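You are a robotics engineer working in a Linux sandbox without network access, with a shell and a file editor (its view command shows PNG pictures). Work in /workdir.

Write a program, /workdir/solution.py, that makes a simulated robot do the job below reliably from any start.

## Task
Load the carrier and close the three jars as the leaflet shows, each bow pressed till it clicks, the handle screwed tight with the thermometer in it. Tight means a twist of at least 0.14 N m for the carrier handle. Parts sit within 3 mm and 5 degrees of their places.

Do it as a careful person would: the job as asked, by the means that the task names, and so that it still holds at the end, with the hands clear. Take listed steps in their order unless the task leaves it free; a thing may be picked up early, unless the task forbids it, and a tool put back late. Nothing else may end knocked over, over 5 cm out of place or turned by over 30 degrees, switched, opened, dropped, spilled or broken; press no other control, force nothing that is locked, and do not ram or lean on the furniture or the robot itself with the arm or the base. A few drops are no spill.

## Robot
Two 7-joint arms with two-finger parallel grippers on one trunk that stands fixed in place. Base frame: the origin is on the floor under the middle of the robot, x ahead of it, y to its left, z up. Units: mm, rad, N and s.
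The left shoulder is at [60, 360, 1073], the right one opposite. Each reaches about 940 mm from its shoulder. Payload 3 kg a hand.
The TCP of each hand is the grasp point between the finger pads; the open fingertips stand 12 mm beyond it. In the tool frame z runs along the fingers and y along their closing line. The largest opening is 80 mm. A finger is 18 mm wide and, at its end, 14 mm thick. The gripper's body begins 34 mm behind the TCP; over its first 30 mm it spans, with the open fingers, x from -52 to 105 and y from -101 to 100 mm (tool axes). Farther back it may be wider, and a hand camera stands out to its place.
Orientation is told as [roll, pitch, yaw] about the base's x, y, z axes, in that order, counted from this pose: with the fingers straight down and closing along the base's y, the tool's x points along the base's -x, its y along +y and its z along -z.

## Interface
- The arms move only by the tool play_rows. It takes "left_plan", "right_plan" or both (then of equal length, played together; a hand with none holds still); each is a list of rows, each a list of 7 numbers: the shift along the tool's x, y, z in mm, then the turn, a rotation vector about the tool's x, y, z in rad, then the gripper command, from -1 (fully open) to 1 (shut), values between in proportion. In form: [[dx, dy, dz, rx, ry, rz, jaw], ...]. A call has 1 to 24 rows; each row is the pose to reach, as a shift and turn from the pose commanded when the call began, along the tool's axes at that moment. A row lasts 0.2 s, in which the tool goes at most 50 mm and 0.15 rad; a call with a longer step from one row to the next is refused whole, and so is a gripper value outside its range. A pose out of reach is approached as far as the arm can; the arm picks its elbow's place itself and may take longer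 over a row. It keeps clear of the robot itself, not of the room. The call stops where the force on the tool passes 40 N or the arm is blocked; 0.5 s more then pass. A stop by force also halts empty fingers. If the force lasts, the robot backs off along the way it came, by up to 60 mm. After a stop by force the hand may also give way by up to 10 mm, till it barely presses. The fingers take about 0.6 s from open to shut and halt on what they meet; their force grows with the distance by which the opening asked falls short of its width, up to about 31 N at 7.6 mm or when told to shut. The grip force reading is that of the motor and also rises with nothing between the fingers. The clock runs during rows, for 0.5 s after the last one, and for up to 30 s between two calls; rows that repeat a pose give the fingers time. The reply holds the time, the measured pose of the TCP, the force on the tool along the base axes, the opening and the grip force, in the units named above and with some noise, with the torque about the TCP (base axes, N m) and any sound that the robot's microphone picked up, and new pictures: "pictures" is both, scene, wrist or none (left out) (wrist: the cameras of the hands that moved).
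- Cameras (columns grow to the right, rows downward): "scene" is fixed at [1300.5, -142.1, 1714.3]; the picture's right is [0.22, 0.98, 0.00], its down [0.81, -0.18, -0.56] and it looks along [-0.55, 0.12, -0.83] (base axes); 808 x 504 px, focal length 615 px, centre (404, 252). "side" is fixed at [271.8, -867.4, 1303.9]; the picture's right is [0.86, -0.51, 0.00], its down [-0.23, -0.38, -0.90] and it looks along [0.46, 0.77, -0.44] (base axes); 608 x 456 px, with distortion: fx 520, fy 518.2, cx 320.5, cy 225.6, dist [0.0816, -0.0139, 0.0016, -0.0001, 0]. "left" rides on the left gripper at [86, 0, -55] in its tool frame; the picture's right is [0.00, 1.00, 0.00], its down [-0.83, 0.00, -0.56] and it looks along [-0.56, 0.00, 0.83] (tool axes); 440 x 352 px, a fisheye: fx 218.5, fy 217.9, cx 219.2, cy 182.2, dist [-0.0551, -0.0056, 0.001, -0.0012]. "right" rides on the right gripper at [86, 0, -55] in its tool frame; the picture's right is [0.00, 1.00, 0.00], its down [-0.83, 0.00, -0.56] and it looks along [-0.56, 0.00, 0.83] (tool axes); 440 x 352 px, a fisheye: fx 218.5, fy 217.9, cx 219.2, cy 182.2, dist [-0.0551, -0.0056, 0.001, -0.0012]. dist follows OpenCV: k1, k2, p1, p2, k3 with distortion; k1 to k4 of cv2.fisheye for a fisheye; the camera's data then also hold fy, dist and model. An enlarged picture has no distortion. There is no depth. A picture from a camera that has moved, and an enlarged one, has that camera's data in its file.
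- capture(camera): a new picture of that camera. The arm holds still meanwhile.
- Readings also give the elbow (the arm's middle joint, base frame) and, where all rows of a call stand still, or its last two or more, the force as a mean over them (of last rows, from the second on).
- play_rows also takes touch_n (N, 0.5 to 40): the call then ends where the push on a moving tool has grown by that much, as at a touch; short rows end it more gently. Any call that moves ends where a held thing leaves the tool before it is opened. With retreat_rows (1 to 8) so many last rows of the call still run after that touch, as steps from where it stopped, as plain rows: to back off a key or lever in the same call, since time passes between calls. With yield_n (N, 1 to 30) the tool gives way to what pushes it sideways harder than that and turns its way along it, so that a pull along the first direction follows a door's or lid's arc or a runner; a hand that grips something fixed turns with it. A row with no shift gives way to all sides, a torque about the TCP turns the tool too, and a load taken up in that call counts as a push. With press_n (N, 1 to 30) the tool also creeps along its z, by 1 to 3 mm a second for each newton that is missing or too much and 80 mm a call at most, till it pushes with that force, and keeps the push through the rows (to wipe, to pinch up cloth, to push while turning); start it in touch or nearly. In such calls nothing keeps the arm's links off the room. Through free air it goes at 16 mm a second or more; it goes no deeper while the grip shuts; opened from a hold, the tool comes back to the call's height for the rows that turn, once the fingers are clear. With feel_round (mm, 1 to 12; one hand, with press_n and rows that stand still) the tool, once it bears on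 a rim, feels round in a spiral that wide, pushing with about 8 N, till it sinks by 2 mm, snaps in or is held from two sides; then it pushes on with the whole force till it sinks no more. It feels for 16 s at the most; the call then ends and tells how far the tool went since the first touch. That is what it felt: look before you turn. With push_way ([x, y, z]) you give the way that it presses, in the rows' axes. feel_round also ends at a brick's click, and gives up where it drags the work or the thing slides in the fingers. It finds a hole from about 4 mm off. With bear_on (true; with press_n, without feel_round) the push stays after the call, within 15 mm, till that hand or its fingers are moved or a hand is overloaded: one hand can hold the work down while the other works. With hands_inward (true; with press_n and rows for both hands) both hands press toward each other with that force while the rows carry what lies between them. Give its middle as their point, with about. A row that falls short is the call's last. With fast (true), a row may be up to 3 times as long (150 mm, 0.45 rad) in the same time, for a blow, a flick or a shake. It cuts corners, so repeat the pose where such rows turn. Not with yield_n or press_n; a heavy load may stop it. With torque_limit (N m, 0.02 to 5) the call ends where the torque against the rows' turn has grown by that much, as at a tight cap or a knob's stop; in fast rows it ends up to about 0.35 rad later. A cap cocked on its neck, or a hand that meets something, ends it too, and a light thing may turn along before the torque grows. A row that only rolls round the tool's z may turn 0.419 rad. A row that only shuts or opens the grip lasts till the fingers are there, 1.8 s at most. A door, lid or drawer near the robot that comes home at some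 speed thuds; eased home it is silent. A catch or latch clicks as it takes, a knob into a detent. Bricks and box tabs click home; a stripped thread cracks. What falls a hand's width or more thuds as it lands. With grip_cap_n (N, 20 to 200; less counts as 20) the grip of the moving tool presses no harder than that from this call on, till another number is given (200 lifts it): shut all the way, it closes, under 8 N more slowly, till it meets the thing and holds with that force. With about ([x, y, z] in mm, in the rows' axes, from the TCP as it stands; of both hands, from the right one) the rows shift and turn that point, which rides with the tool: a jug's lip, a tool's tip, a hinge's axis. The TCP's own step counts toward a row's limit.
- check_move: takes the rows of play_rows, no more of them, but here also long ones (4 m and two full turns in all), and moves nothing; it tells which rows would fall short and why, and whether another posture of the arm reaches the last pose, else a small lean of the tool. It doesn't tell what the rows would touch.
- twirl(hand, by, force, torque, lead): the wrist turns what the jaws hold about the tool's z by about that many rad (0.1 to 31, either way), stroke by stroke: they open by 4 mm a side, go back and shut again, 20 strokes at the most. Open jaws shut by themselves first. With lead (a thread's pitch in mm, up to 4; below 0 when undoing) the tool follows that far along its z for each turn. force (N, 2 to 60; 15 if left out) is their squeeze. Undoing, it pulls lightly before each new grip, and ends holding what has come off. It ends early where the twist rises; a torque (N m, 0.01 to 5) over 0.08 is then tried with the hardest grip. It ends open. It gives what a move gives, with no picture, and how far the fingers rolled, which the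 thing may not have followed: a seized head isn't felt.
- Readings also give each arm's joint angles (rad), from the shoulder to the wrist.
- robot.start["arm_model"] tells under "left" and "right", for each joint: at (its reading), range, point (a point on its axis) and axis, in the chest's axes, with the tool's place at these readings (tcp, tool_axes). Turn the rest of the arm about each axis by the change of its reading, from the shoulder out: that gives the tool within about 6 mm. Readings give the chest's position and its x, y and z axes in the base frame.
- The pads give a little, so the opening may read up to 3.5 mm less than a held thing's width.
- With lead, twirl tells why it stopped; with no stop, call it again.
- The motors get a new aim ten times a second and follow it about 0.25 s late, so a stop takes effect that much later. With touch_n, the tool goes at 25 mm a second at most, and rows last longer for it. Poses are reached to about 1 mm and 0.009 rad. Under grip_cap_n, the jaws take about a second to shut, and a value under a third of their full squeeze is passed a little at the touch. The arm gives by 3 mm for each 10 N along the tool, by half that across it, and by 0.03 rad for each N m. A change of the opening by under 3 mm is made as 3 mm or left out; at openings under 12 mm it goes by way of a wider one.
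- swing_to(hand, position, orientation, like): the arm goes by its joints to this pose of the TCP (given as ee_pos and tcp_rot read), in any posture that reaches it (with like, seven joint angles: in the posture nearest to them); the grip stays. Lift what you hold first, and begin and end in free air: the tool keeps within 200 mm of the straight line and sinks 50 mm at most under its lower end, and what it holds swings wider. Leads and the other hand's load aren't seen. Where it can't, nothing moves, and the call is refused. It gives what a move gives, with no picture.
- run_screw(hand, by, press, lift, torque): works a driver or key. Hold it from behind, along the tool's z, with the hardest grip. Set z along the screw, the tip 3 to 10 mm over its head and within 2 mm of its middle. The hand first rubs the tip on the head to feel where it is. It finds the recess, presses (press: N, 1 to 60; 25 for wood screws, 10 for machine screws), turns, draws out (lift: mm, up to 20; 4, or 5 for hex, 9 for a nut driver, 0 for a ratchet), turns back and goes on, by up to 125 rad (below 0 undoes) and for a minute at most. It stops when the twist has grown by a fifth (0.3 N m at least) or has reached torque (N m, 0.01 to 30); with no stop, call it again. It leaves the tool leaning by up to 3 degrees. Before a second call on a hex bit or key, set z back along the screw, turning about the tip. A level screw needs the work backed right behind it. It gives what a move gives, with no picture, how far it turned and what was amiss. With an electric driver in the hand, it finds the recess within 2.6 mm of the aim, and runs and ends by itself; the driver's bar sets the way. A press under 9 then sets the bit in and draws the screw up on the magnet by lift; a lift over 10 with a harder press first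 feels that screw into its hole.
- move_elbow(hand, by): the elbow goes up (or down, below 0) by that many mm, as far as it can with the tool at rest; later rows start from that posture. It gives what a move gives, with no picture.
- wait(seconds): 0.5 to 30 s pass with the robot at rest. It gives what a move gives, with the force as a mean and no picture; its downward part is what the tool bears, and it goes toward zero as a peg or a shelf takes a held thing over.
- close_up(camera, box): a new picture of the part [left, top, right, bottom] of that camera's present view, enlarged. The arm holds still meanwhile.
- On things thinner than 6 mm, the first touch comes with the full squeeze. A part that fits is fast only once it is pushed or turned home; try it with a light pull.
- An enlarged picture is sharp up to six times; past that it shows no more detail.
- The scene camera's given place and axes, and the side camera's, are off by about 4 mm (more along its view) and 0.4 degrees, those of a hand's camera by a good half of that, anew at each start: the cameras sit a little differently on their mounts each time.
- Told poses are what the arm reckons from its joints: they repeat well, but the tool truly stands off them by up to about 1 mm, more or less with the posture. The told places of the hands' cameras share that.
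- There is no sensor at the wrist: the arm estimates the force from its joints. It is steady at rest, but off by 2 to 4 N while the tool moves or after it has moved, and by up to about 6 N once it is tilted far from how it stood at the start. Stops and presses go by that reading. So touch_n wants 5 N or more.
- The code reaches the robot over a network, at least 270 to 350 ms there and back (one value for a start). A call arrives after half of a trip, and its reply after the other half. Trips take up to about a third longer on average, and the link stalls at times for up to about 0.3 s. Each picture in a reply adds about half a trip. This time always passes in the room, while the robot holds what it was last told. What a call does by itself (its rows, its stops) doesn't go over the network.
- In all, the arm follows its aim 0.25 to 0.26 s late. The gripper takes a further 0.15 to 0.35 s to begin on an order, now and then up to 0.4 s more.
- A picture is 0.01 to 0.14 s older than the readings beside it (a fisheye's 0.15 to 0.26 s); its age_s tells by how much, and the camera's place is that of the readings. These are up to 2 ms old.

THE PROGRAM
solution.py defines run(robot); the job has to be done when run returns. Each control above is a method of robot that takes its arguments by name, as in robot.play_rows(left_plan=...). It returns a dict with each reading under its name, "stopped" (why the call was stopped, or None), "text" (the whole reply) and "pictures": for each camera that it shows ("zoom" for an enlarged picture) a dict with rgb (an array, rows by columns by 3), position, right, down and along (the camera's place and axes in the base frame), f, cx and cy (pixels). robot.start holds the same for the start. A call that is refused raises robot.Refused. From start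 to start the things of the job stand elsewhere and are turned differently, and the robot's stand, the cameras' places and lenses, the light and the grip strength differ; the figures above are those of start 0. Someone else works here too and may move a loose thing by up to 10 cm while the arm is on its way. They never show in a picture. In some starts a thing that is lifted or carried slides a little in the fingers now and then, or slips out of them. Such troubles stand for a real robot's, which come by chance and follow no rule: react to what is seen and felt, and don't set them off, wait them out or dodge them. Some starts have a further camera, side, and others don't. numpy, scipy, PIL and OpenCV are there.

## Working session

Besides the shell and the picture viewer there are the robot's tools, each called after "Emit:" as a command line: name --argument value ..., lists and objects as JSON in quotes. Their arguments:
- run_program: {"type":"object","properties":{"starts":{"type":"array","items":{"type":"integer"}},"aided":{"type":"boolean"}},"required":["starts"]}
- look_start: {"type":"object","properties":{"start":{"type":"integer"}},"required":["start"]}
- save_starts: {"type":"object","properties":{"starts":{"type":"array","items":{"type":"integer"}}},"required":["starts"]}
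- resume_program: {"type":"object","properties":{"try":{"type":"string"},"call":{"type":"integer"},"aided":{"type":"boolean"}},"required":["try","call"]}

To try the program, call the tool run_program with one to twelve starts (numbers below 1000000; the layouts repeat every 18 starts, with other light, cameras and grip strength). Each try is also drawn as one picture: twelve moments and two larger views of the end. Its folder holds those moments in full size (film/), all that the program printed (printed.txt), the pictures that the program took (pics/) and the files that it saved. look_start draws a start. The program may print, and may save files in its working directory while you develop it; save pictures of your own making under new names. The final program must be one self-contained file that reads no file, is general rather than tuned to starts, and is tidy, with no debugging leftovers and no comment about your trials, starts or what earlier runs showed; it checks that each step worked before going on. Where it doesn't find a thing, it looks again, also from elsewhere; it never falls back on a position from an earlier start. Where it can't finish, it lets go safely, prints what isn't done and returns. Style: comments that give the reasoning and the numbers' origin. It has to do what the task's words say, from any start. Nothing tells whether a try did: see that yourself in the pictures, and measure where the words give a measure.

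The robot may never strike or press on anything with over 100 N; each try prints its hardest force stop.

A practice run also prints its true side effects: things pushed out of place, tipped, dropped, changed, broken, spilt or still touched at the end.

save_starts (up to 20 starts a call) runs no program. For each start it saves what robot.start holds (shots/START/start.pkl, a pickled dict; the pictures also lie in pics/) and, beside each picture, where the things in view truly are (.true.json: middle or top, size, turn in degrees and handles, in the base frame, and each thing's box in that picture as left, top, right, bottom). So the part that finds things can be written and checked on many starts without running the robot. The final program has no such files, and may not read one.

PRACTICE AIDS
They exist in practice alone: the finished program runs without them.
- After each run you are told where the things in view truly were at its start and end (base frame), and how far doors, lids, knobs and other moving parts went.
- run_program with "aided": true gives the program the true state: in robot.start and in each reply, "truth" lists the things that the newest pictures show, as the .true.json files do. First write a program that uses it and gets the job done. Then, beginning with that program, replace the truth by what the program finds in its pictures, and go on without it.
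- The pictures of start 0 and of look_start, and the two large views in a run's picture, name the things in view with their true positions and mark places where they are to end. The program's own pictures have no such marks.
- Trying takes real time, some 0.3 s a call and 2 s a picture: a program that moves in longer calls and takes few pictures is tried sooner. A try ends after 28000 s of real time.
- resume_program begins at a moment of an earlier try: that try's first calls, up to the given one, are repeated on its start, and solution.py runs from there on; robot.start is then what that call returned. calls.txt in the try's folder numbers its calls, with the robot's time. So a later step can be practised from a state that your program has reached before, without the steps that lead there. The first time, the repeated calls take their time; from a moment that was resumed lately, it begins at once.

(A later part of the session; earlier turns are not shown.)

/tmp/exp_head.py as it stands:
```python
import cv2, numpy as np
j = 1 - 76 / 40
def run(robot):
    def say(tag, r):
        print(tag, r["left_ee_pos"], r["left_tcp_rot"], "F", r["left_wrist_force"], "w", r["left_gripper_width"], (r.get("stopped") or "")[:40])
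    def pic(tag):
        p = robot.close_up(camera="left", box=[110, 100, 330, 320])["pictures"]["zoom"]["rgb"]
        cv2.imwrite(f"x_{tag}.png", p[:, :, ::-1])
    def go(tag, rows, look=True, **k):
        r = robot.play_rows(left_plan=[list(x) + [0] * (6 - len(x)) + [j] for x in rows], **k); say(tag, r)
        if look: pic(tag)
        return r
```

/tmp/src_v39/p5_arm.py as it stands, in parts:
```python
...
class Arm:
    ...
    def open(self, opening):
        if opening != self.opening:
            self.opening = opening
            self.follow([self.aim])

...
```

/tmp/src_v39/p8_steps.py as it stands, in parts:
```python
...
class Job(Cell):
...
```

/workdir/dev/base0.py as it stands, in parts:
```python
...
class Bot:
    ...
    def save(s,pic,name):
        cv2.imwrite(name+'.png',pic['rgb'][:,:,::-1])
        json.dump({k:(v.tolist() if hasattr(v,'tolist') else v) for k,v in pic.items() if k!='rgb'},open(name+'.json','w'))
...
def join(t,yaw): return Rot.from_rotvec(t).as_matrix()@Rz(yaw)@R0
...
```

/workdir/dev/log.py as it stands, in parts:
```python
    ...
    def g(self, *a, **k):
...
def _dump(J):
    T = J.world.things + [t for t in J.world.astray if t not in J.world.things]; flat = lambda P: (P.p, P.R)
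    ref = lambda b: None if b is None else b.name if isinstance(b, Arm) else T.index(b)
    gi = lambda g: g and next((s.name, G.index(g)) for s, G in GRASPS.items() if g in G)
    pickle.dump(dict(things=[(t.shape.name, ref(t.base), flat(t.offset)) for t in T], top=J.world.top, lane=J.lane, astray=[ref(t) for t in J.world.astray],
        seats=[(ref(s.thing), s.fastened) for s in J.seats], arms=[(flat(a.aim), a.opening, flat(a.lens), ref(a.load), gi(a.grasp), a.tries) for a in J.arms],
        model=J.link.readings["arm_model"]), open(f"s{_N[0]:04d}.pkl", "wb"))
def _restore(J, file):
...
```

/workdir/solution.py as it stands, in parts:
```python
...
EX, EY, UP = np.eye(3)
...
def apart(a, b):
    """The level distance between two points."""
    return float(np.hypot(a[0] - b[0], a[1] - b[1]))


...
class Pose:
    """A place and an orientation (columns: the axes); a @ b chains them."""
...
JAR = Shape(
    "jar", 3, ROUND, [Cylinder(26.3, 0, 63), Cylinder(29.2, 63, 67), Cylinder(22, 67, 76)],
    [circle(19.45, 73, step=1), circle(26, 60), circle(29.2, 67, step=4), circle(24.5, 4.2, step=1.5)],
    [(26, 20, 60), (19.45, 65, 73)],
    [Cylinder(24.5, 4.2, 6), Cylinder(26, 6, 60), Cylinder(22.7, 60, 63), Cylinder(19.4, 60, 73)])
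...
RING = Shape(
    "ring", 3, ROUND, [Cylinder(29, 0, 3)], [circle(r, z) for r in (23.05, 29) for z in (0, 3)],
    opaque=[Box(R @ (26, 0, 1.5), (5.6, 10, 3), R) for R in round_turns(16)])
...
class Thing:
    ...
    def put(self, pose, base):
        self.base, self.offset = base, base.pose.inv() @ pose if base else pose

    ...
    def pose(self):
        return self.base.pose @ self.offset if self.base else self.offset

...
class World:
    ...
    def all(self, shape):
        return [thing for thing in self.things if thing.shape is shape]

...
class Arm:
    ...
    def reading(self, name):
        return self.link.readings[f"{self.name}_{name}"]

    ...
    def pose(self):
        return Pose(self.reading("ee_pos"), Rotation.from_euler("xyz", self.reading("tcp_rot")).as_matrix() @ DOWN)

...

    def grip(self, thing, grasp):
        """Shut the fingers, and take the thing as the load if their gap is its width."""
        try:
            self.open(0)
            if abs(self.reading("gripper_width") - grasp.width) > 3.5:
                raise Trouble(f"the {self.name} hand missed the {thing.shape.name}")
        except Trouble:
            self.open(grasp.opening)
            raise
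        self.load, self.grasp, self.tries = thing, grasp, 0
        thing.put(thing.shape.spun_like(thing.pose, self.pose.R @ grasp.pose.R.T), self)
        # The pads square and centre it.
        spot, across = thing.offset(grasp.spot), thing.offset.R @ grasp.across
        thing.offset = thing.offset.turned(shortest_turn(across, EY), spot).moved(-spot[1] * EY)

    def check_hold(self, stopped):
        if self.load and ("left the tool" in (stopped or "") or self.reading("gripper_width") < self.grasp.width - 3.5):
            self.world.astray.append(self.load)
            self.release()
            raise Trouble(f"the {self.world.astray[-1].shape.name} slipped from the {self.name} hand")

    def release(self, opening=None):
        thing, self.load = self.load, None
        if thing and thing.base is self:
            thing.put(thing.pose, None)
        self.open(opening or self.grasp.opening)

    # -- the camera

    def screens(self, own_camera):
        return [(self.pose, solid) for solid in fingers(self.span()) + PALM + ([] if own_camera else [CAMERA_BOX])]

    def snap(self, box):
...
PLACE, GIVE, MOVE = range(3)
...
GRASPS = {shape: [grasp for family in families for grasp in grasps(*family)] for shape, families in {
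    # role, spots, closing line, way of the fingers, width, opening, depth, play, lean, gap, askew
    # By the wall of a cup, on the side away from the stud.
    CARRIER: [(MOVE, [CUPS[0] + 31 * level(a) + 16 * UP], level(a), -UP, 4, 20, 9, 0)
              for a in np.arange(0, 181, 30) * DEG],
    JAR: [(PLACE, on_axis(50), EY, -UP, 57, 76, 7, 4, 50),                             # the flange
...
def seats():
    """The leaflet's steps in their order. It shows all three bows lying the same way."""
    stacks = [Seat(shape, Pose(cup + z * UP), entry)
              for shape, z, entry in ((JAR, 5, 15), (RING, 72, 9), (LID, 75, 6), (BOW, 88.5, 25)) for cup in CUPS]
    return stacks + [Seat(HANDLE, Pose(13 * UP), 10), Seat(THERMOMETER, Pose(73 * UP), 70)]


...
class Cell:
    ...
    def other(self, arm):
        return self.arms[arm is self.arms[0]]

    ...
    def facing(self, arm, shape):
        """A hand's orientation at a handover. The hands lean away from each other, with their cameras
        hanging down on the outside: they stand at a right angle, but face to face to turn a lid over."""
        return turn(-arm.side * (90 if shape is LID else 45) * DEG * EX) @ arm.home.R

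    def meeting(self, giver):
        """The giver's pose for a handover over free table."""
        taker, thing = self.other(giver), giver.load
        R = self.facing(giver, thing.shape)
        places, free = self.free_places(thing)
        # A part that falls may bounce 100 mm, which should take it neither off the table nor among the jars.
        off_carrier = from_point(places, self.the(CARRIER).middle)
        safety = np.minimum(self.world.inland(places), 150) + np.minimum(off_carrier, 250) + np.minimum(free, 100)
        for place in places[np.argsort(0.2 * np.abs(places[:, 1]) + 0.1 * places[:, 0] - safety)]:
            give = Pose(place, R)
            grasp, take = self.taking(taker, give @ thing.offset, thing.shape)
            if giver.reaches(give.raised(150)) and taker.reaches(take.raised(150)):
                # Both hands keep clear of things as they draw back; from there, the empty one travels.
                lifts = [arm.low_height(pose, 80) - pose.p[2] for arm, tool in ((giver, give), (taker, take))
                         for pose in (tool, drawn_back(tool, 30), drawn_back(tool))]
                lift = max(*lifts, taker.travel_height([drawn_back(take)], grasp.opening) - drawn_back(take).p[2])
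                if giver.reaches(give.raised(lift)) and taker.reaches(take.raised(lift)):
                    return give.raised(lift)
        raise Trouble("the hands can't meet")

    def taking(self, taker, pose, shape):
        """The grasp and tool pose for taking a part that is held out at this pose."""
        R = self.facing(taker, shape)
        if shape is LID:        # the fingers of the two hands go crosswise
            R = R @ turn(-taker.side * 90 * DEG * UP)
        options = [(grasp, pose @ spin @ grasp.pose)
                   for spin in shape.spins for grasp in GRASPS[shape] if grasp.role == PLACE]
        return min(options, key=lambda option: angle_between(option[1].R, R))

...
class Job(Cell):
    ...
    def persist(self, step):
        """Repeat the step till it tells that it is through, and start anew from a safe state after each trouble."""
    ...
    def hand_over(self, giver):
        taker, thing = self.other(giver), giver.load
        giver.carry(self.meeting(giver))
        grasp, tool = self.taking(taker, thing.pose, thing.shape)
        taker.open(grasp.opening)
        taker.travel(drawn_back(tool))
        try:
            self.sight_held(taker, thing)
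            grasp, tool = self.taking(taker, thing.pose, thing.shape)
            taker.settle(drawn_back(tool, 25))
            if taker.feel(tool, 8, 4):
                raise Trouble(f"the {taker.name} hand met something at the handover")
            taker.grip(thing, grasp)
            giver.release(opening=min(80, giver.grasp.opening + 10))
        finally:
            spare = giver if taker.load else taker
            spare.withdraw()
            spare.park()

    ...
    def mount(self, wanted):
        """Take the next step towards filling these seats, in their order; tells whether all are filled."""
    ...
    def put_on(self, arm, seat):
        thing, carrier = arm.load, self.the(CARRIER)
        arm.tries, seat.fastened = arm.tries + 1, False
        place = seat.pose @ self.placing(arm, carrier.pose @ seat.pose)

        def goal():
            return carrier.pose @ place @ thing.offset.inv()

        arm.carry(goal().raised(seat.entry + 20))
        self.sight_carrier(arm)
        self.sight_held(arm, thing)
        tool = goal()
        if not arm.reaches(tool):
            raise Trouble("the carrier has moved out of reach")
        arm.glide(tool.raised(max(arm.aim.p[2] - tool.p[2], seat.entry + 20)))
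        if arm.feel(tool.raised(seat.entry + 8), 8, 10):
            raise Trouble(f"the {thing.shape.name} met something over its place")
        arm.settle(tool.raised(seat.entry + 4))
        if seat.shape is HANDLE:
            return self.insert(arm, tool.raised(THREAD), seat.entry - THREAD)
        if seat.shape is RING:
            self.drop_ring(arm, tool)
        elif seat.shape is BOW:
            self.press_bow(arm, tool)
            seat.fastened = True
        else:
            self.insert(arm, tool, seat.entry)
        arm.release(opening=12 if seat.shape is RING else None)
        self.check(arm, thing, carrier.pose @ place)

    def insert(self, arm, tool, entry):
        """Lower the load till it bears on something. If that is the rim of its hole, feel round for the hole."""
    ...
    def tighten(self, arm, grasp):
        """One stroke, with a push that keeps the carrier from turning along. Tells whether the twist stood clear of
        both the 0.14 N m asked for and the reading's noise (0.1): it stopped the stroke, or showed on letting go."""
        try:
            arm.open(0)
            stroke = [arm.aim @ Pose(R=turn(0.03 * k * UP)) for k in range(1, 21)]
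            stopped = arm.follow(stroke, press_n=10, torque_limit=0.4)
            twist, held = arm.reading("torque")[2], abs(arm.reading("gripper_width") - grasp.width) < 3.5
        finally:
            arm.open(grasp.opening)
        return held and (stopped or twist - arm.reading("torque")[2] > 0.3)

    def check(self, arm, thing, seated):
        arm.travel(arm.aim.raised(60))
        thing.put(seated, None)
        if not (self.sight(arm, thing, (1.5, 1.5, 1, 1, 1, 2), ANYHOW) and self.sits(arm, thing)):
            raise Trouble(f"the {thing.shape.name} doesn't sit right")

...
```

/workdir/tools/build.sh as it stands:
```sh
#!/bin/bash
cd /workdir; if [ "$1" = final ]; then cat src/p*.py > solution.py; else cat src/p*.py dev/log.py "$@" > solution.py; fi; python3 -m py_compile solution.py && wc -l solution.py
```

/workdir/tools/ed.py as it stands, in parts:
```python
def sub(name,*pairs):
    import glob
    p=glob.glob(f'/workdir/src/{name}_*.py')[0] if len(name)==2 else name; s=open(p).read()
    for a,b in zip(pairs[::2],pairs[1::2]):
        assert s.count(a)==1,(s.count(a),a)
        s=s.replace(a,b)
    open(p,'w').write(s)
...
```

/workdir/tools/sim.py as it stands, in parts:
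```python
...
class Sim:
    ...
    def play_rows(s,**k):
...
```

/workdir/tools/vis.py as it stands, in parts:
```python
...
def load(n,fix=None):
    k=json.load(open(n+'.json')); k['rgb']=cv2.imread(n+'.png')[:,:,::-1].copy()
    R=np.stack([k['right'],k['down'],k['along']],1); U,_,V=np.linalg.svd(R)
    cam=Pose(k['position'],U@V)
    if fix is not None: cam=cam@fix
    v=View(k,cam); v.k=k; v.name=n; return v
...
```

```bash
cd /workdir && cp /tmp/final_v39.py solution.py && python3 -c "
import numpy as np,glob
a=np.load(sorted(glob.glob('runs/*/scan.npy'))[-1]); a=a[np.argsort(a[:,0])]
print(' '.join(f'{z:.1f}:{w:.1f}' for z,w,f in a))"; grep -h "GOT jar" runs/04[0-3]*/log.txt | sed 's/.*role=/role=/' | awk '{print $1, $6, $NF}' | sort | uniq -c | sort -k3 | awk '{printf "%s ", $0}' | cut -c1-3000
```

```text
798.6:58.3 798.9:58.3 799.0:56.5 799.1:58.3 799.1:56.5 799.1:56.3 799.2:57.6 799.2:57.8 799.3:56.3 799.7:58.0 799.9:58.1 800.7:58.3 800.7:58.3 800.8:58.1 800.8:58.0 800.9:57.2 800.9:58.3 800.9:56.3 801.3:58.3 801.4:58.1 801.5:57.8 801.8:57.4 801.9:57.4 801.9:57.2 801.9:56.2 802.0:56.7 802.1:57.1 802.2:56.9 802.3:57.2 802.5:56.0 802.5:57.4 802.7:56.0 802.9:57.8 802.9:56.5 803.0:57.8 803.0:56.2 803.2:56.2 803.3:56.2 803.3:56.3 803.3:57.6 803.5:56.2 803.6:57.8 803.6:56.2 803.7:56.2 803.7:56.3 803.7:57.2 803.8:56.3 804.0:56.2 804.0:57.8 804.2:57.8 804.7:57.1 804.8:57.6 804.8:57.6 804.9:56.3 804.9:57.8 805.3:57.4 805.3:57.4 805.4:56.2 805.4:57.4 805.6:57.8 805.7:57.8 805.7:56.2 806.1:56.2 806.1:57.6 806.3:57.4 806.3:57.4 806.3:56.2 806.4:57.4 806.4:56.2 806.6:56.9 806.7:57.6 806.8:56.5 806.9:57.6 807.0:57.4 807.1:56.9 807.2:56.5 807.3:56.9 807.4:56.0 807.5:57.1 807.5:56.0 807.6:57.2 807.8:56.9 808.0:56.0 808.0:56.0 808.1:57.2 808.2:56.0 808.2:56.5 808.4:56.0 808.5:56.0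 808.5:57.4 808.6:56.2 809.0:56.2 809.1:57.8 809.1:57.1 809.1:57.2 809.2:56.2 809.2:56.2 809.3:56.2 809.3:56.2 809.6:56.2 809.6:56.2 809.7:57.2 809.7:56.2 809.8:56.2 809.9:56.5 810.0:56.2 810.1:56.9 810.2:56.2 810.2:56.2 810.4:56.2
      1 role=0 w=54.2 6.4]       1 role=0 w=54.7 6.2]       1 role=0 w=55.0 6.3]       1 role=0 w=56.0 6.5]       1 role=0 w=56.0 7.3]       1 role=0 w=56.2 6.4]       1 role=0 w=56.4 6.5]       1 role=0 w=56.4 7.7]       1 role=0 w=56.5 6.6]       1 role=0 w=56.5 7.1]       1 role=0 w=56.6 7.4]       1 role=2 w=56.6 8.0]       1 role=0 w=56.8 7.2]       1 role=0 w=57.0 6.4]       1 role=0 w=57.0 6.7]       1 role=0 w=57.0 7.0]       1 role=0 w=57.0 7.4]       1 role=0 w=57.1 7.0]       1 role=2 w=57.1 7.1]       1 role=0 w=57.1 7.3]       1 role=0 w=57.2 6.9]       1 role=0 w=57.2 7.0]       1 role=0 w=57.2 7.1]       1 role=0 w=57.4 10.4]       1 role=0 w=57.4 6.4]       1 role=0 w=57.4 7.1]       1 role=0 w=57.4 7.4]       1 role=0 w=57.5 7.5]       1 role=0 w=57.7 7.9]       1 role=2 w=57.8 6.5]       1 role=0 w=57.8 6.7]       1 role=0 w=57.8 7.4]       1 role=0 w=58.0 6.9]       1 role=0 w=58.0 7.0]       1 role=0 w=58.0 7.2]       1 role=0 w=58.1 7.1]       1 role=0 w=58.1 7.8]       1 role=0 w=58.2 6.7]       1 role=0 w=58.2 7.0]       1 role=0 w=58.2 7.3]       1 role=0 w=58.3 6.5]       1 role=0 w=58.3 6.8]       1 role=0 w=58.3 7.0]       1 role=2 w=58.3 7.1]       2 role=0 w=58.3 7.9]       1 role=0 w=58.4 6.6]       1 role=0 w=58.4 7.5]       1 role=0 w=58.4 7.6]       1 role=0 w=58.5 7.8] 
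```

```bash
cd /workdir && cat /tmp/exp_head.py > solution.py && cat >> solution.py <<'EOF'
    from scipy.spatial.transform import Rotation as Ro
    rng = np.random.default_rng(2)
    at = np.zeros(3); yaw = 0.0; out = []
    for k in range(170):
        to = np.array([rng.uniform(-2, 2), rng.uniform(-2.5, 2.5), rng.uniform(-0.45, 0.25)])
        new = float(np.clip(yaw + rng.uniform(-0.14, 0.14), -0.5, 0.5))
        d = Ro.from_rotvec([0, 0, -yaw]).apply(to - at)
        robot.play_rows(left_plan=[[*d, 0, 0, new - yaw, j]]); at, yaw = to, new
        r = robot.play_rows(left_plan=[[0] * 6 + [1]])
        robot.play_rows(left_plan=[[0] * 6 + [j]])
        r2 = robot.play_rows(left_plan=[[0, 0, 4, 0, 0, 0, j]]); at = at + (0, 0, 4)
        out.append((r["left_ee_pos"][2], r["left_gripper_width"], r2["left_wrist_force"][2]))
        if r2["left_wrist_force"][2] > 8:
            print("STUCK", k, to, out[-1]); pic("stuck"); break
    np.save("scan.npy", np.array(out))
    print(len(out))
EOF
cp solution.py /tmp/scan2.py
```

```text
(no output)
```

Emit:
resume_program --try "044_start59" --call 74

```text
start 59: the program ran to its end; ended at 1185 s after 680 calls; force stops 0; side effects: none; picture: runs/053_start59/film.png
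truly, at the start (base frame, mm): jar carrier middle [763.0, 49.0, 751.0], turned -13.0 degrees; small jar of apricots middle [691.0, 237.0, 778.0], turned -102.0 degrees; rubber ring middle [665.0, -150.0, 758.0], turned -88.0 degrees; glass lid middle [683.0, 340.0, 746.0], turned -102.0 degrees; small jar of apricots middle [576.0, 164.0, 778.0], turned 169.0 degrees; rubber ring middle [755.0, -147.0, 758.0], turned -88.0 degrees; glass lid middle [606.0, 490.0, 746.0], turned 135.0 degrees; small jar of apricots middle [789.0, 262.0, 778.0], turned -7.0 degrees; rubber ring middle [845.0, -143.0, 758.0], turned -88.0 degrees; glass lid middle [884.0, 293.0, 746.0], turned 49.0 degrees; dial thermometer middle [771.0, -407.0, 761.0], turned -163.0 degrees; spring bow middle [592.0, 386.0, 746.0], turned -9.0 degrees; spring bow middle [739.0, 471.0, 746.0], turned 90.0 degrees; spring bow middle [822.0, 400.0, 746.0], turned -91.0 degrees; carrier handle middle [600.0, -372.0, 754.0], turned 50.0 degrees; draining board middle [757.0, -202.0, 765.0], turned -88.0 degrees
truly, at the end (base frame, mm): jar carrier middle [688.0, 22.0, 751.0], turned -9.0 degrees; small jar of apricots middle [680.0, 243.0, 778.0], turned -101.0 degrees; rubber ring middle [665.0, -150.0, 758.0], turned -88.0 degrees; glass lid middle [683.0, 340.0, 746.0], turned -102.0 degrees; small jar of apricots middle [636.0, 2.0, 783.0], turned 122.0 degrees; rubber ring middle [755.0, -147.0, 758.0], turned -88.0 degrees; glass lid middle [606.0, 490.0, 746.0], turned 135.0 degrees; small jar of apricots middle [789.0, 262.0, 778.0], turned -7.0 degrees; rubber ring middle [845.0, -143.0, 758.0], turned -88.0 degrees; glass lid middle [884.0, 293.0, 746.0], turned 49.0 degrees; dial thermometer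 middle [771.0, -407.0, 761.0], turned -163.0 degrees; spring bow middle [592.0, 386.0, 746.0], turned -9.0 degrees; spring bow middle [739.0, 471.0, 746.0], turned 90.0 degrees; spring bow middle [822.0, 400.0, 746.0], turned -91.0 degrees; carrier handle middle [600.0, -372.0, 754.0], turned 50.0 degrees; leaflet middle [1069.0, 68.0, 873.0], turned -99.0 degrees
170
```

```bash
cd /workdir && cp /tmp/final_v39.py solution.py && python3 -c "
import numpy as np,glob
a=np.load(sorted(glob.glob('runs/*/scan.npy'))[-1]); print(len(a), a[-1]); a=a[np.argsort(a[:,0])]
print(' '.join(f'{z:.1f}:{w:.1f}' for z,w,f in a))"
```

```text
170 [796.5  55.3  -1.6]
795.8:54.7 795.9:56.0 795.9:55.6 795.9:54.2 796.0:55.6 796.0:54.9 796.0:55.4 796.0:54.4 796.0:54.7 796.0:54.2 796.0:54.5 796.0:54.5 796.0:54.4 796.0:55.1 796.0:54.4 796.1:54.2 796.1:54.2 796.1:55.4 796.1:54.2 796.1:55.1 796.1:54.5 796.1:54.2 796.1:56.0 796.1:56.0 796.1:54.7 796.1:54.2 796.1:54.2 796.1:54.2 796.1:54.7 796.2:54.2 796.2:54.5 796.2:54.2 796.2:54.2 796.2:54.2 796.2:54.9 796.2:55.6 796.2:55.3 796.2:54.4 796.2:54.2 796.2:54.5 796.2:54.4 796.2:55.3 796.2:55.6 796.2:54.7 796.2:54.2 796.2:56.0 796.2:54.5 796.2:54.7 796.3:55.1 796.3:55.1 796.3:54.7 796.3:54.7 796.3:55.3 796.3:55.3 796.3:54.2 796.3:54.7 796.3:54.0 796.4:56.3 796.4:54.2 796.4:56.3 796.4:55.6 796.4:54.7 796.4:54.5 796.4:54.2 796.4:54.0 796.4:55.6 796.5:55.8 796.5:57.1 796.5:56.3 796.5:54.9 796.5:56.5 796.5:54.9 796.5:56.3 796.5:55.1 796.5:56.2 796.5:56.7 796.5:55.3 796.6:55.4 796.6:55.4 796.6:56.7 796.6:56.0 796.6:56.3 796.6:56.3 796.6:57.4 796.6:55.4 796.6:55.4 796.6:55.6 796.7:57.1 796.7:55.4 796.7:56.5 796.7:56.9 796.7:56.9 796.7:57.1 796.7:57.1 796.7:58.3 796.7:58.3 796.7:57.1 796.7:55.4 796.8:56.5 796.8:56.5 796.8:56.7 796.8:56.2 796.8:56.9 796.8:56.2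 796.8:55.8 796.8:56.7 796.8:56.9 796.8:57.1 796.8:56.9 796.8:56.9 796.8:55.3 796.9:56.3 796.9:57.8 796.9:55.6 796.9:56.9 796.9:56.9 796.9:55.8 796.9:56.5 796.9:56.9 796.9:57.4 796.9:57.1 796.9:56.9 796.9:56.5 796.9:57.4 796.9:56.2 796.9:56.2 797.0:56.9 797.0:56.5 797.0:56.7 797.0:56.5 797.0:56.5 797.0:56.9 797.0:55.4 797.0:55.6 797.0:55.3 797.0:56.0 797.0:57.6 797.0:56.5 797.0:56.5 797.0:56.2 797.0:55.6 797.1:56.9 797.1:56.9 797.1:56.3 797.1:57.1 797.1:55.4 797.1:56.5 797.1:56.0 797.1:57.2 797.2:56.3 797.2:57.4 797.2:57.6 797.2:56.5 797.2:56.2 797.3:56.3 797.3:56.5 797.3:57.2 797.3:56.5 797.3:56.9 797.3:57.1 797.3:56.9 797.3:57.8 797.4:56.7 797.4:57.1 797.5:57.4 797.5:56.5 797.5:57.1 797.5:55.8 797.5:56.9 797.6:57.2
```

```bash
cd /workdir && cat > /tmp/until.py <<'EOF'
UNTIL = 1
Job.stand_down = lambda self: _dump(self)
EOF
tools/build.sh /tmp/until.py; cat tools/ed.py
```

```text
1988 solution.py
def sub(name,*pairs):
    import glob
    p=glob.glob(f'/workdir/src/{name}_*.py')[0] if len(name)==2 else name; s=open(p).read()
    for a,b in zip(pairs[::2],pairs[1::2]):
        assert s.count(a)==1,(s.count(a),a)
        s=s.replace(a,b)
    open(p,'w').write(s)
def between(name,a,b,new):
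    import glob
    p=glob.glob(f'/workdir/src/{name}_*.py')[0] if len(name)==2 else name; s=open(p).read()
    assert s.count(a)==1,(s.count(a),a); i=s.index(a); j=s.index(b,i+1) if b else len(s)
    open(p,'w').write(s[:i]+new+s[j:])
```

Emit:
resume_program --try "044_start59" --call 0

```text
refused: call: 1 to 685 in that try
```

```bash
cd /workdir && cp /tmp/final_v39.py solution.py && d=$(ls -d runs/* | tail -1) && echo $d && ls $d/s0*.pkl && grep -v "^    c\|^  v" $d/log.txt | cut -c1-200 | tail -30
```

```text
runs/053_start59ls: cannot access 'runs/053_start59/s0*.pkl': No such file or directory
```

```bash
cd /workdir && cat >> /tmp/until.py <<'EOF'
_mp = pickle.load(open("/workdir/shots/" + sorted(__import__("os").listdir("/workdir/shots"))[0] + "/start.pkl", "rb"))
_run2 = run
def run(robot):
    robot.start.setdefault("arm_model", _mp["arm_model"])
    _run2(robot)
EOF
tools/build.sh /tmp/until.py; ls shots | head -3
```

```text
1993 solution.py
0
1
10
```

Emit:
resume_program --try "044_start59" --call 1

```text
start 59: the program ran to its end; ended at 194 s after 64 calls; force stops 0; side effects: none; picture: runs/054_start59/film.png
truly, at the start (base frame, mm): jar carrier middle [763.0, 49.0, 751.0], turned -13.0 degrees; small jar of apricots middle [691.0, 237.0, 778.0], turned -102.0 degrees; rubber ring middle [665.0, -150.0, 758.0], turned -88.0 degrees; glass lid middle [683.0, 340.0, 746.0], turned -102.0 degrees; small jar of apricots middle [576.0, 164.0, 778.0], turned 169.0 degrees; rubber ring middle [755.0, -147.0, 758.0], turned -88.0 degrees; glass lid middle [606.0, 490.0, 746.0], turned 135.0 degrees; small jar of apricots middle [789.0, 262.0, 778.0], turned -7.0 degrees; rubber ring middle [845.0, -143.0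, 758.0], turned -88.0 degrees; glass lid middle [884.0, 293.0, 746.0], turned 49.0 degrees; dial thermometer middle [771.0, -407.0, 761.0], turned -163.0 degrees; spring bow middle [592.0, 386.0, 746.0], turned -9.0 degrees; spring bow middle [739.0, 471.0, 746.0], turned 90.0 degrees; spring bow middle [822.0, 400.0, 746.0], turned -91.0 degrees; carrier handle middle [600.0, -372.0, 754.0], turned 50.0 degrees; draining board middle [757.0, -202.0, 765.0], turned -88.0 degrees
truly, at the end (base frame, mm): jar carrier middle [688.0, 22.0, 751.0], turned -10.0 degrees; small jar of apricots middle [691.0, 237.0, 778.0], turned -102.0 degrees; rubber ring middle [665.0, -150.0, 758.0], turned -88.0 degrees; glass lid middle [683.0, 340.0, 746.0], turned -102.0 degrees; small jar of apricots middle [636.0, 2.0, 783.0], turned 122.0 degrees; rubber ring middle [755.0, -147.0, 758.0], turned -88.0 degrees; glass lid middle [606.0, 490.0, 746.0], turned 135.0 degrees; small jar of apricots middle [789.0, 262.0, 778.0], turned -7.0 degrees; rubber ring middle [845.0, -143.0, 758.0], turned -88.0 degrees; glass lid middle [884.0, 293.0, 746.0], turned 49.0 degrees; dial thermometer middle [771.0, -407.0, 761.0], turned -163.0 degrees; spring bow middle [592.0, 386.0, 746.0], turned -9.0 degrees; spring bow middle [739.0, 471.0, 746.0], turned 90.0 degrees; spring bow middle [822.0, 400.0, 746.0], turned -91.0 degrees; carrier handle middle [600.0, -372.0, 754.0], turned 50.0 degrees; draining board middle [757.0, -202.0, 765.0], turned -88.0 degrees
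not done: jar, jar, ring, ring, ring, lid, lid, lid, bow, bow, bow, handle, thermometer
```

```bash
cd /workdir && cp /tmp/final_v39.py solution.py && d=$(ls -d runs/* | tail -1) && echo $d && ls $d/s0*.pkl && grep -v "^    c\|^  v" $d/log.txt | cut -c1-200 | tail -30
```

```text
runs/054_start59
runs/054_start59/s0032.pkl
runs/054_start59/s0045.pkl
runs/054_start59/s0053.pkl
runs/054_start59/s0064.pkl
  lens [-0.2, 0.7, -2.9] [-0.14, -0.12, 0.02]
calibrate left
  lens [0.8, 0.7, -0.7] [-0.1, -0.07, -0.06]
find_part  carrier 
  things v8 ways=1 carrier@[762.0, 50.0, 752.0]/0
find_part  board 
  things v8 ways=1 board@[755.0, -202.0, 765.0]/0
find_part  ring 
  things v8 ways=1 ring@[754.0, -147.0, 759.0]/0 ring@[664.0, -153.0, 759.0]/0 ring@[844.0, -145.0, 759.0]/0
find_part  jar 
  things v8 ways=1 jar@[788.0, 265.0, 779.0]/0 jar@[689.0, 238.0, 778.0]/0 jar@[575.0, 166.0, 778.0]/0
find_part  handle 
  things v8 ways=1 handle@[598.0, -374.0, 755.0]/88
find_part  lid 
  things v8 ways=1 lid@[884.0, 296.0, 747.0]/0 lid@[682.0, 341.0, 747.0]/0 lid@[604.0, 492.0, 747.0]/0
find_part  bow 
  things v8 ways=1 bow@[739.0, 474.0, 746.0]/90 bow@[821.0, 400.0, 746.0]/90 bow@[588.0, 386.0, 746.0]/90
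find_part  thermometer 
  things v8 ways=1 thermometer@[769.0, -407.0, 761.0]/90
fetch_carrier carrier@[762.0, 50.0, 752.0]
pick carrier@[762.0, 50.0, 752.0] 
  GOT carrier@[763.0, 50.0, 752.0] left role=2 spot=[-15.5, 82.8, 16.0] lean=0 w=4.1 in tool [-0.3, 0.0, 9.5]
  lane [[762.0, 50.0, 740.0], [690.0, 20.0, 740.0]]
pick jar@[788.0, 265.0, 779.0],jar@[689.0, 238.0, 778.0],jar@[575.0, 166.0, 778.0]
  GOT jar@[575.0, 164.0, 779.0] left role=0 spot=[0.0, 0.0, 50.0] lean=0 w=57.2 in tool [0.1, -0.0, 7.0]
put_on left jar
sight_held left jar@[634.0, 3.0, 827.0]
insert left  
check left jar@[635.0, 3.0, 784.0] 
END [64, 23]
```

```bash
cd /workdir && md5sum solution.py && diff -rq src /tmp/src_v39; python3 - <<'EOF'
import sys; sys.path.insert(0, 'tools')
from ed import sub
sub('p7',
'''            grasp, take = self.taking(taker, give @ thing.offset, thing.shape)
''','''            grasp, take = self.taking(giver, give)
''',
'''    def taking(self, taker, pose, shape):
        """The grasp and tool pose for taking a part that is held out at this pose."""
        R = self.facing(taker, shape)
''','''    def taking(self, giver, give):
        """The other hand's grasp and pose for taking what the giver holds out in this pose."""
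        taker, shape = self.other(giver), giver.load.shape
        R, role = self.facing(taker, shape), PLACE if giver.grasp.role == GIVE else GIVE
''',
'''        options = [(grasp, pose @ spin @ grasp.pose)
                   for spin in shape.spins for grasp in GRASPS[shape] if grasp.role == PLACE]
''','''        options = [(grasp, give @ giver.load.offset @ spin @ grasp.pose)
                   for spin in shape.spins for grasp in GRASPS[shape] if grasp.role == role]
''')
sub('p8',
'''        grasp, tool = self.taking(taker, thing.pose, thing.shape)
        taker.open''','''        grasp, tool = self.taking(giver, giver.pose)
        taker.open''',
'''            grasp, tool = self.taking(taker, thing.pose, thing.shape)
            taker.settle''','''            grasp, tool = self.taking(giver, giver.pose)
            taker.settle''',
'''        arm.release(opening=12 if seat.shape is RING else None)
        self.check(arm, thing, carrier.pose @ place)
''','''        offset = thing.offset
        arm.release(opening=12 if seat.shape is RING else None)
        try:
            self.check(arm, thing, carrier.pose @ place)
        except Trouble:
            if seat.shape is not RING:
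                self.pull_off(arm, thing, offset)
            raise

    def pull_off(self, arm, thing, offset):
        """A part that isn't in its seat may have clung to an open finger and risen with it.
        Shutting the fingers tells; if so, the other hand holds it while this one lets go."""
        arm.open(0)
        if not arm.spans(arm.grasp):
            return arm.open(arm.grasp.opening)
        thing.put(arm.pose @ offset, None)
        arm.grip(thing, arm.grasp)
        self.hand_over(arm)
''',
'''arm.reading("torque")[2], abs(arm.reading("gripper_width") - grasp.width) < 3.5''','''arm.reading("torque")[2], arm.spans(grasp)''')
sub('p5',
'''    def grip(self, thing, grasp):
''','''    def spans(self, grasp):
        """Whether the fingers' gap is the part's width, give or take what the pads yield."""
        return abs(self.reading("gripper_width") - grasp.width) <= 3.5

    def grip(self, thing, grasp):
''',
'''            if abs(self.reading("gripper_width") - grasp.width) > 3.5:
''','''            if not self.spans(grasp):
''')
EOF
cat > /tmp/stuck.py <<'EOF'
def _exp(self):
    _restore(self, "/workdir/runs/054_start59/s0064.pkl")
    for a in self.arms: a.aim = a.pose
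    arm = self.arms[0]; arm.opening = 76
    thing = min(self.world.all(JAR), key=lambda t: apart(t.middle, (691, 237)))
    grasp = min((g for g in GRASPS[JAR] if g.role == PLACE), key=lambda g: g.cost)
    thing.put(Pose(arm.pose.p - 56.2 * UP), None); arm.opening = 0
    arm.link.readings["left_gripper_width"] = 56.9
    arm.grip(thing, grasp)
    for count in range(3):
        self.persist(lambda: self.mount(self.seats[:count + 1]))
Job.run = _exp
_mp = pickle.load(open("/workdir/runs/054_start59/s0064.pkl", "rb"))
_run2 = run
def run(robot):
    robot.start.setdefault("arm_model", _mp["model"])
    _run2(robot)
EOF
tools/build.sh /tmp/stuck.py
```

```text
8f329883887339c9bc0a4d9477b729e4  solution.py
2024 solution.py
```

Emit:
resume_program --try "044_start59" --call 75

```text
start 59: the program ran to its end; ended at 283 s after 39 calls; force stops 11, the hardest at 50 N; side effects: sk jar is still touched; picture: runs/055_start59/film.png
truly, at the start (base frame, mm): jar carrier middle [763.0, 49.0, 751.0], turned -13.0 degrees; small jar of apricots middle [691.0, 237.0, 778.0], turned -102.0 degrees; rubber ring middle [665.0, -150.0, 758.0], turned -88.0 degrees; glass lid middle [683.0, 340.0, 746.0], turned -102.0 degrees; small jar of apricots middle [576.0, 164.0, 778.0], turned 169.0 degrees; rubber ring middle [755.0, -147.0, 758.0], turned -88.0 degrees; glass lid middle [606.0, 490.0, 746.0], turned 135.0 degrees; small jar of apricots middle [789.0, 262.0, 778.0], turned -7.0 degrees; rubber ring middle [845.0, -143.0, 758.0], turned -88.0 degrees; glass lid middle [884.0, 293.0, 746.0], turned 49.0 degrees; dial thermometer middle [771.0, -407.0, 761.0], turned -163.0 degrees; spring bow middle [592.0, 386.0, 746.0], turned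 -9.0 degrees; spring bow middle [739.0, 471.0, 746.0], turned 90.0 degrees; spring bow middle [822.0, 400.0, 746.0], turned -91.0 degrees; carrier handle middle [600.0, -372.0, 754.0], turned 50.0 degrees; draining board middle [757.0, -202.0, 765.0], turned -88.0 degrees
truly, at the end (base frame, mm): jar carrier middle [695.0, 23.0, 751.0], turned -7.0 degrees; small jar of apricots middle [661.0, 242.0, 1113.0], turned -122.0 degrees; glass lid middle [683.0, 340.0, 746.0], turned -102.0 degrees; small jar of apricots middle [644.0, 1.0, 783.0], turned 125.0 degrees; glass lid middle [606.0, 490.0, 746.0], turned 135.0 degrees; small jar of apricots middle [789.0, 262.0, 778.0], turned -7.0 degrees; glass lid middle [884.0, 293.0, 746.0], turned 49.0 degrees; spring bow middle [592.0, 386.0, 746.0], turned -9.0 degrees; spring bow middle [739.0, 471.0, 746.0], turned 90.0 degrees; spring bow middle [822.0, 400.0, 746.0], turned -91.0 degrees; carrier handle middle [600.0, -372.0, 754.0], turned 50.0 degrees
again: stopped in row 2 (left hand): the force on the tool passed its limit at 45 N (the readings are from after the stop); the commanded pose is now the measured one
again: stopped in row 2 (left hand): the force on the tool passed its limit at 41 N (the readings are from after the stop); the commanded pose is now the measured one
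again: stopped in row 2 (left hand): the force on the tool passed its limit at 45 N (the readings are from after the stop); the commanded pose is now the measured one
again: stopped in row 2 (left hand): the force on the tool passed its limit at 44 N (the readings are from after the stop); the commanded pose is now the measured one
again: stopped in row 2 (left hand): the force on the tool passed its limit at 42 N (the readings are from after the stop); the commanded pose is now the measured one
again: stopped in row 1 (left hand): the force on the tool passed its limit at 41 N (the readings are from after the stop); the commanded pose is now the measured one
again: stopped in row 1 (left hand): the force on the tool passed its limit at 42 N (the readings are from after the stop); the commanded pose is now the measured one
again: stopped in row 1 (left hand): the force on the tool passed its limit at 40 N (the readings are from after the stop); the commanded pose is now the measured one
stopped: a step fails again and again
while letting go: the right arm fell short
while letting go: stopped in row 2 (left hand): the force on the tool passed its limit at 45 N (the readings are from after the stop); the commanded pose is now the measured one
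while letting go: stopped in row 5 (right hand): the force on the tool passed its limit at 48 N (the readings are from after the stop); the commanded pose is now the measured one
while letting go: the jar slipped from the right hand
not done: jar, jar, ring, ring, ring, lid, lid, lid, bow, bow, bow, handle, thermometer
```

```bash
cd /workdir && cp /tmp/final_v39.py solution.py && d=$(ls -d runs/* | tail -1) && echo $d && cut -c1-210 $d/log.txt | head -90
```

```text
runs/055_start59
put_on left jar
    c1 t=220 l 17  p=[729.8, -12.6, 836.4] r=[-0.0, -0.0, -77.0] F=[0.7, -0.5, 0.1] Tz=0.0 w=55.6 J=[1.0, 0.2, -0.7]  
  v001 carrier loose=[3.0, 3.0, 0.7, 0.0, 0.0, 2.0] m=0.86/1.0 at=[686.2, 22.3, 752.1] d=[0.2, -0.3, 0.0] rot=[-0.0, 0.0, 0.2] 0.2s
sight_held left jar@[730.0, -13.0, 818.0]
  v002 jar loose=[2.0, 1.0, 2.0, 1.5, 2.5, 0.0] m=0.77/1.0 at=[727.9, -13.8, 818.6] d=[-1.9, -1.2, 0.4] rot=[-0.4, 0.4, -0.0] 0.4s
    c4 t=223 l 1  p=[731.5, -11.9, 836.7] r=[0.0, 0.0, -77.0] F=[1.5, -0.9, -1.7] Tz=0.16 w=55.6 J=[1.0, 0.2, -0.7]  
    c5 t=224 l 2 {'touch_n': 8} p=[731.9, -12.3, 824.2] r=[0.0, 0.0, -77.0] F=[1.0, -0.2, -2.3] Tz=0.19 w=55.6 J=[1.0, 0.2, -0.7]  
    c6 t=226 l 1  p=[732.0, -12.3, 820.8] r=[0.0, 0.0, -77.0] F=[1.9, -1.1, -2.2] Tz=0.19 w=55.6 J=[1.0, 0.2, -0.7]  
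    c7 t=227 l 1  p=[731.6, -12.7, 819.7] r=[1.0, 0.0, -77.0] F=[1.0, -0.5, -0.9] Tz=0.02 w=55.6 J=[1.0, 0.2, -0.7]  
    c8 t=228 l 1  p=[731.7, -12.6, 820.2] r=[1.0, 0.0, -77.0] F=[0.9, -0.5, -1.1] Tz=0.03 w=55.6 J=[1.0, 0.2, -0.7]  
    c9 t=229 l 1  p=[731.7, -12.6, 820.1] r=[1.0, 0.0, -77.0] F=[0.9, -0.5, -1.1] Tz=0.02 w=55.6 J=[1.0, 0.2, -0.7]  
insert left  
    c10 t=232 l 12 {'touch_n': 6} p=[732.1, -12.2, 801.3] r=[0.0, 0.0, -77.0] F=[0.7, -0.8, -2.1] Tz=0.04 w=55.6 J=[1.1, 0.2, -0.7] STOP stopped in row 12 (left hand): the force on the tool changed by as much a
    c11 t=234 l 1  p=[730.9, -13.3, 801.5] r=[0.0, 0.0, -77.0] F=[1.4, -3.6, 1.7] Tz=0.0 w=75.4 J=[1.1, 0.2, -0.7]  
check left jar@[730.0, -13.0, 783.0] 
    c12 t=235 l 3  p=[730.9, -11.6, 860.6] r=[0.0, 0.0, -77.0] F=[0.5, -0.7, -1.8] Tz=-0.06 w=75.6 J=[1.0, 0.2, -0.7]  
  v003 jar loose=[1.5, 1.5, 1.0, 1.0, 1.0, 0.0] m=0.07/1.0 at=[730.4, -13.2, 783.6] d=[0.9, 0.0, 0.0] rot=[-0.0, 0.3, 0.0] 0.2s
  v003 jar loose=[4.0, 4.0, 4.0, 6.0, 6.0, 0.0] m=0.12/1.0 at=[736.6, -10.3, 790.0] d=[7.2, 3.0, 6.4] rot=[-0.6, 4.7, -0.2] 0.9s
TROUBLE in check after c13: the jar doesn't sit right
    c14 t=239 l 1  p=[730.6, -11.9, 860.7] r=[0.0, 0.0, -77.0] F=[1.5, -2.5, 1.6] Tz=0.05 w=56.9 J=[1.0, 0.2, -0.7]  
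hand_over left
    c15 t=243 l 14  p=[679.9, 239.7, 893.0] r=[0.0, -45.0, -91.0] F=[1.1, 0.2, -1.1] Tz=-0.05 w=56.9 J=[0.7, 0.9, -1.9]  
    c16 t=244 r 1  p=[620.7, -539.7, 998.6] r=[0.0, -0.0, 90.0] F=[-0.2, 1.6, 0.2] Tz=0.19 w=76.0 J=[0.2, 0.5, -1.8]  
    c17 t=249 r 19  p=[679.5, 173.6, 917.1] r=[0.0, -45.0, 90.0] F=[0.1, -1.3, 0.8] Tz=0.16 w=76.0 J=[1.0, 0.7, -1.2]  
sight_held right jar@[680.0, 227.0, 881.0]
  v004 jar loose=[3.0, 2.0, 3.0, 1.5, 2.5, 0.0] m=0.74/1.0 at=[680.5, 225.1, 880.4] d=[0.4, -1.5, -0.5] rot=[0.7, -0.3, 0.3] 0.6s
  v004 jar loose=[7.5, 5.0, 7.5, 3.8, 6.3, 0.0] m=0.72/1.0 at=[680.6, 225.1, 880.4] d=[0.4, -1.5, -0.5] rot=[0.7, -0.3, 0.3] 1.4s
    c19 t=253 r 1  p=[680.5, 196.8, 892.0] r=[-1.0, -45.0, 91.0] F=[-0.6, -0.1, 0.5] Tz=0.11 w=76.0 J=[1.1, 0.7, -1.3]  
    c20 t=254 r 1  p=[680.6, 196.5, 892.0] r=[-1.0, -46.0, 91.0] F=[-0.7, -0.3, 0.5] Tz=0.12 w=76.0 J=[1.1, 0.7, -1.3]  
    c21 t=255 r 1  p=[680.6, 196.5, 892.0] r=[-1.0, -46.0, 91.0] F=[-0.7, -0.3, 0.6] Tz=0.12 w=76.0 J=[1.1, 0.7, -1.3]  
    c22 t=256 r 1  p=[680.6, 196.5, 892.0] r=[-1.0, -45.0, 91.0] F=[-0.7, -0.3, 0.6] Tz=0.12 w=76.0 J=[1.1, 0.7, -1.3]  
    c23 t=258 r 7 {'touch_n': 8} p=[680.1, 215.1, 873.2] r=[-1.0, -45.0, 91.0] F=[0.0, -2.2, 0.9] Tz=0.16 w=76.0 J=[1.2, 0.7, -1.2]  
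    c24 t=260 r 1  p=[680.8, 214.5, 873.2] r=[-1.0, -45.0, 91.0] F=[-1.5, -1.7, 0.4] Tz=0.23 w=55.1 J=[1.2, 0.7, -1.2]  
    c25 t=262 l 1  p=[675.8, 237.7, 892.5] r=[0.0, -45.0, -91.0] F=[-11.6, -1.6, 3.5] Tz=-0.33 w=78.1 J=[0.7, 0.9, -1.9]  
    c26 t=263 l 2  p=[670.6, 258.8, 916.9] r=[-1.0, -45.0, -90.0] F=[-1.1, 5.9, 7.3] Tz=0.03 w=79.6 J=[0.7, 0.9, -1.9] STOP stopped in row 2 (left hand): the force on the tool passed its limit at 45 N (the read
TROUBLE in hand_over after c26: stopped in row 2 (left hand): the force on the tool passed its limit at 45 N (the readings are from after the stop); the commanded pose is now the measured one
recover 
    c27 t=265 l 2  p=[670.7, 260.2, 943.4] r=[-1.0, -43.0, -89.0] F=[-0.9, -2.8, -0.5] Tz=0.08 w=79.6 J=[0.6, 0.9, -1.8] STOP stopped in row 2 (left hand): the force on the tool passed its limit at 41 N (the re
TROUBLE in recover after c27: stopped in row 2 (left hand): the force on the tool passed its limit at 41 N (the readings are from after the stop); the commanded pose is now the measured one
recover 
    c28 t=266 l 2  p=[670.3, 260.8, 967.9] r=[-1.0, -41.0, -89.0] F=[-1.7, -1.5, -0.4] Tz=0.14 w=79.6 J=[0.5, 0.9, -1.8] STOP stopped in row 2 (left hand): the force on the tool passed its limit at 45 N (the re
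TROUBLE in recover after c28: stopped in row 2 (left hand): the force on the tool passed its limit at 45 N (the readings are from after the stop); the commanded pose is now the measured one
recover 
    c29 t=268 l 2  p=[669.5, 261.2, 993.6] r=[-1.0, -39.0, -89.0] F=[-2.1, -2.5, -1.6] Tz=0.21 w=79.7 J=[0.5, 0.9, -1.8] STOP stopped in row 2 (left hand): the force on the tool passed its limit at 44 N (the re
TROUBLE in recover after c29: stopped in row 2 (left hand): the force on the tool passed its limit at 44 N (the readings are from after the stop); the commanded pose is now the measured one
recover 
    c30 t=270 l 2  p=[668.5, 261.8, 1017.4] r=[-1.0, -38.0, -89.0] F=[-1.1, -1.9, -1.3] Tz=0.2 w=79.7 J=[0.4, 0.9, -1.7] STOP stopped in row 2 (left hand): the force on the tool passed its limit at 42 N (the re
TROUBLE in recover after c30: stopped in row 2 (left hand): the force on the tool passed its limit at 42 N (the readings are from after the stop); the commanded pose is now the measured one
recover 
    c31 t=271 l 1  p=[667.9, 261.7, 1042.2] r=[-1.0, -36.0, -89.0] F=[-1.5, -1.4, -1.7] Tz=0.12 w=79.7 J=[0.4, 0.9, -1.7] STOP stopped in row 1 (left hand): the force on the tool passed its limit at 41 N (the r
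TROUBLE in recover after c31: stopped in row 1 (left hand): the force on the tool passed its limit at 41 N (the readings are from after the stop); the commanded pose is now the measured one
recover 
    c32 t=272 l 1  p=[667.1, 261.7, 1066.9] r=[-1.0, -34.0, -88.0] F=[0.8, -2.5, -1.7] Tz=0.16 w=79.9 J=[0.3, 0.9, -1.7] STOP stopped in row 1 (left hand): the force on the tool passed its limit at 42 N (the re
TROUBLE in recover after c32: stopped in row 1 (left hand): the force on the tool passed its limit at 42 N (the readings are from after the stop); the commanded pose is now the measured one
recover 
    c33 t=274 l 1  p=[665.9, 261.3, 1089.1] r=[-1.0, -33.0, -88.0] F=[2.8, -1.9, -2.6] Tz=0.11 w=79.9 J=[0.3, 0.9, -1.6] STOP stopped in row 1 (left hand): the force on the tool passed its limit at 40 N (the re
TROUBLE in recover after c33: stopped in row 1 (left hand): the force on the tool passed its limit at 40 N (the readings are from after the stop); the commanded pose is now the measured one
stand_down 
recover 
    c34 t=275 l 1  p=[665.3, 259.6, 1112.9] r=[-2.0, -32.0, -88.0] F=[7.2, -2.0, -37.0] Tz=0.01 w=79.9 J=[0.3, 0.9, -1.6]  stops so far: 8, the hardest at 45 N
    c35 t=276 r 1  p=[677.9, 232.5, 1078.8] r=[-4.0, -54.0, 93.0] F=[-5.2, -0.8, 32.1] Tz=0.12 w=55.3 J=[0.9, 0.8, -1.2]  stops so far: 8, the hardest at 45 N
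TROUBLE in recover after c35: the right arm fell short
put_aside right
    c36 t=278 r 20  p=[675.5, 223.6, 1076.0] r=[-4.0, -53.0, 93.0] F=[-0.9, -4.0, -2.4] Tz=-0.16 w=55.3 J=[0.9, 0.8, -1.2] STOP stopped in row 2 (left hand): the force on the tool passed its limit at 45 N (the 
TROUBLE in put_aside after c36: stopped in row 2 (left hand): the force on the tool passed its limit at 45 N (the readings are from after the stop); the commanded pose is now the measured one
    c37 t=280 l 15  p=[653.4, 268.7, 1134.1] r=[-2.0, -29.0, -89.0] F=[0.5, -1.1, -1.4] Tz=0.01 w=79.7 J=[0.2, 0.9, -1.6] STOP stopped in row 5 (right hand): the force on the tool passed its limit at 48 N (the 
    c38 t=281 r 20  p=[660.6, 203.0, 1086.8] r=[-4.0, -51.0, 92.0] F=[9.9, -6.6, -6.9] Tz=-0.05 w=37.3 J=[0.8, 0.9, -1.1] STOP stopped in row 3 (left hand): the force on the tool passed its limit at 50 N (the r
    c39 t=283 r 1  p=[656.0, 211.6, 1089.0] r=[-3.0, -52.0, 92.0] F=[-0.1, -1.2, 1.3] Tz=0.12 w=76.1 J=[0.8, 0.9, -1.1]  stops so far: 11, the hardest at 50 N
END [39, 4]
```

```bash
cd /workdir && cat > solution.py <<'EOF'
import cv2, numpy as np
from scipy.spatial.transform import Rotation as Ro
def run(robot):
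    r = robot.start
    R = Ro.from_euler("xyz", r["left_tcp_rot"]).as_matrix() @ np.diag([-1., 1, -1])
    def say(tag, r):
        print(tag, np.round(np.array(r["left_ee_pos"]) - robot.start["left_ee_pos"]) @ np.round(R), "Ftool", np.round(np.array(r["left_wrist_force"]) @ R, 1), "w", r["left_gripper_width"], r["right_gripper_width"], r["right_ee_pos"], (r.get("stopped") or "")[:60])
    def pic(tag):
        p = robot.close_up(camera="right", box=[110, 90, 330, 310])["pictures"]["zoom"]["rgb"]
        cv2.imwrite(f"x_{tag}.png", p[:, :, ::-1])
    say("start", r); pic("00")
    s = -np.sign((np.array(r["left_wrist_force"]) @ R)[1])
    for k in range(12):
        r = robot.play_rows(left_plan=[[0, 2.5 * s, 0, 0, 0, 0, -1]]); say(k, r)
        if k % 3 == 2: pic(f"1{k:02d}")
        if r["stopped"]: break
    pic("2end")
EOF
```

```text
(no output)
```

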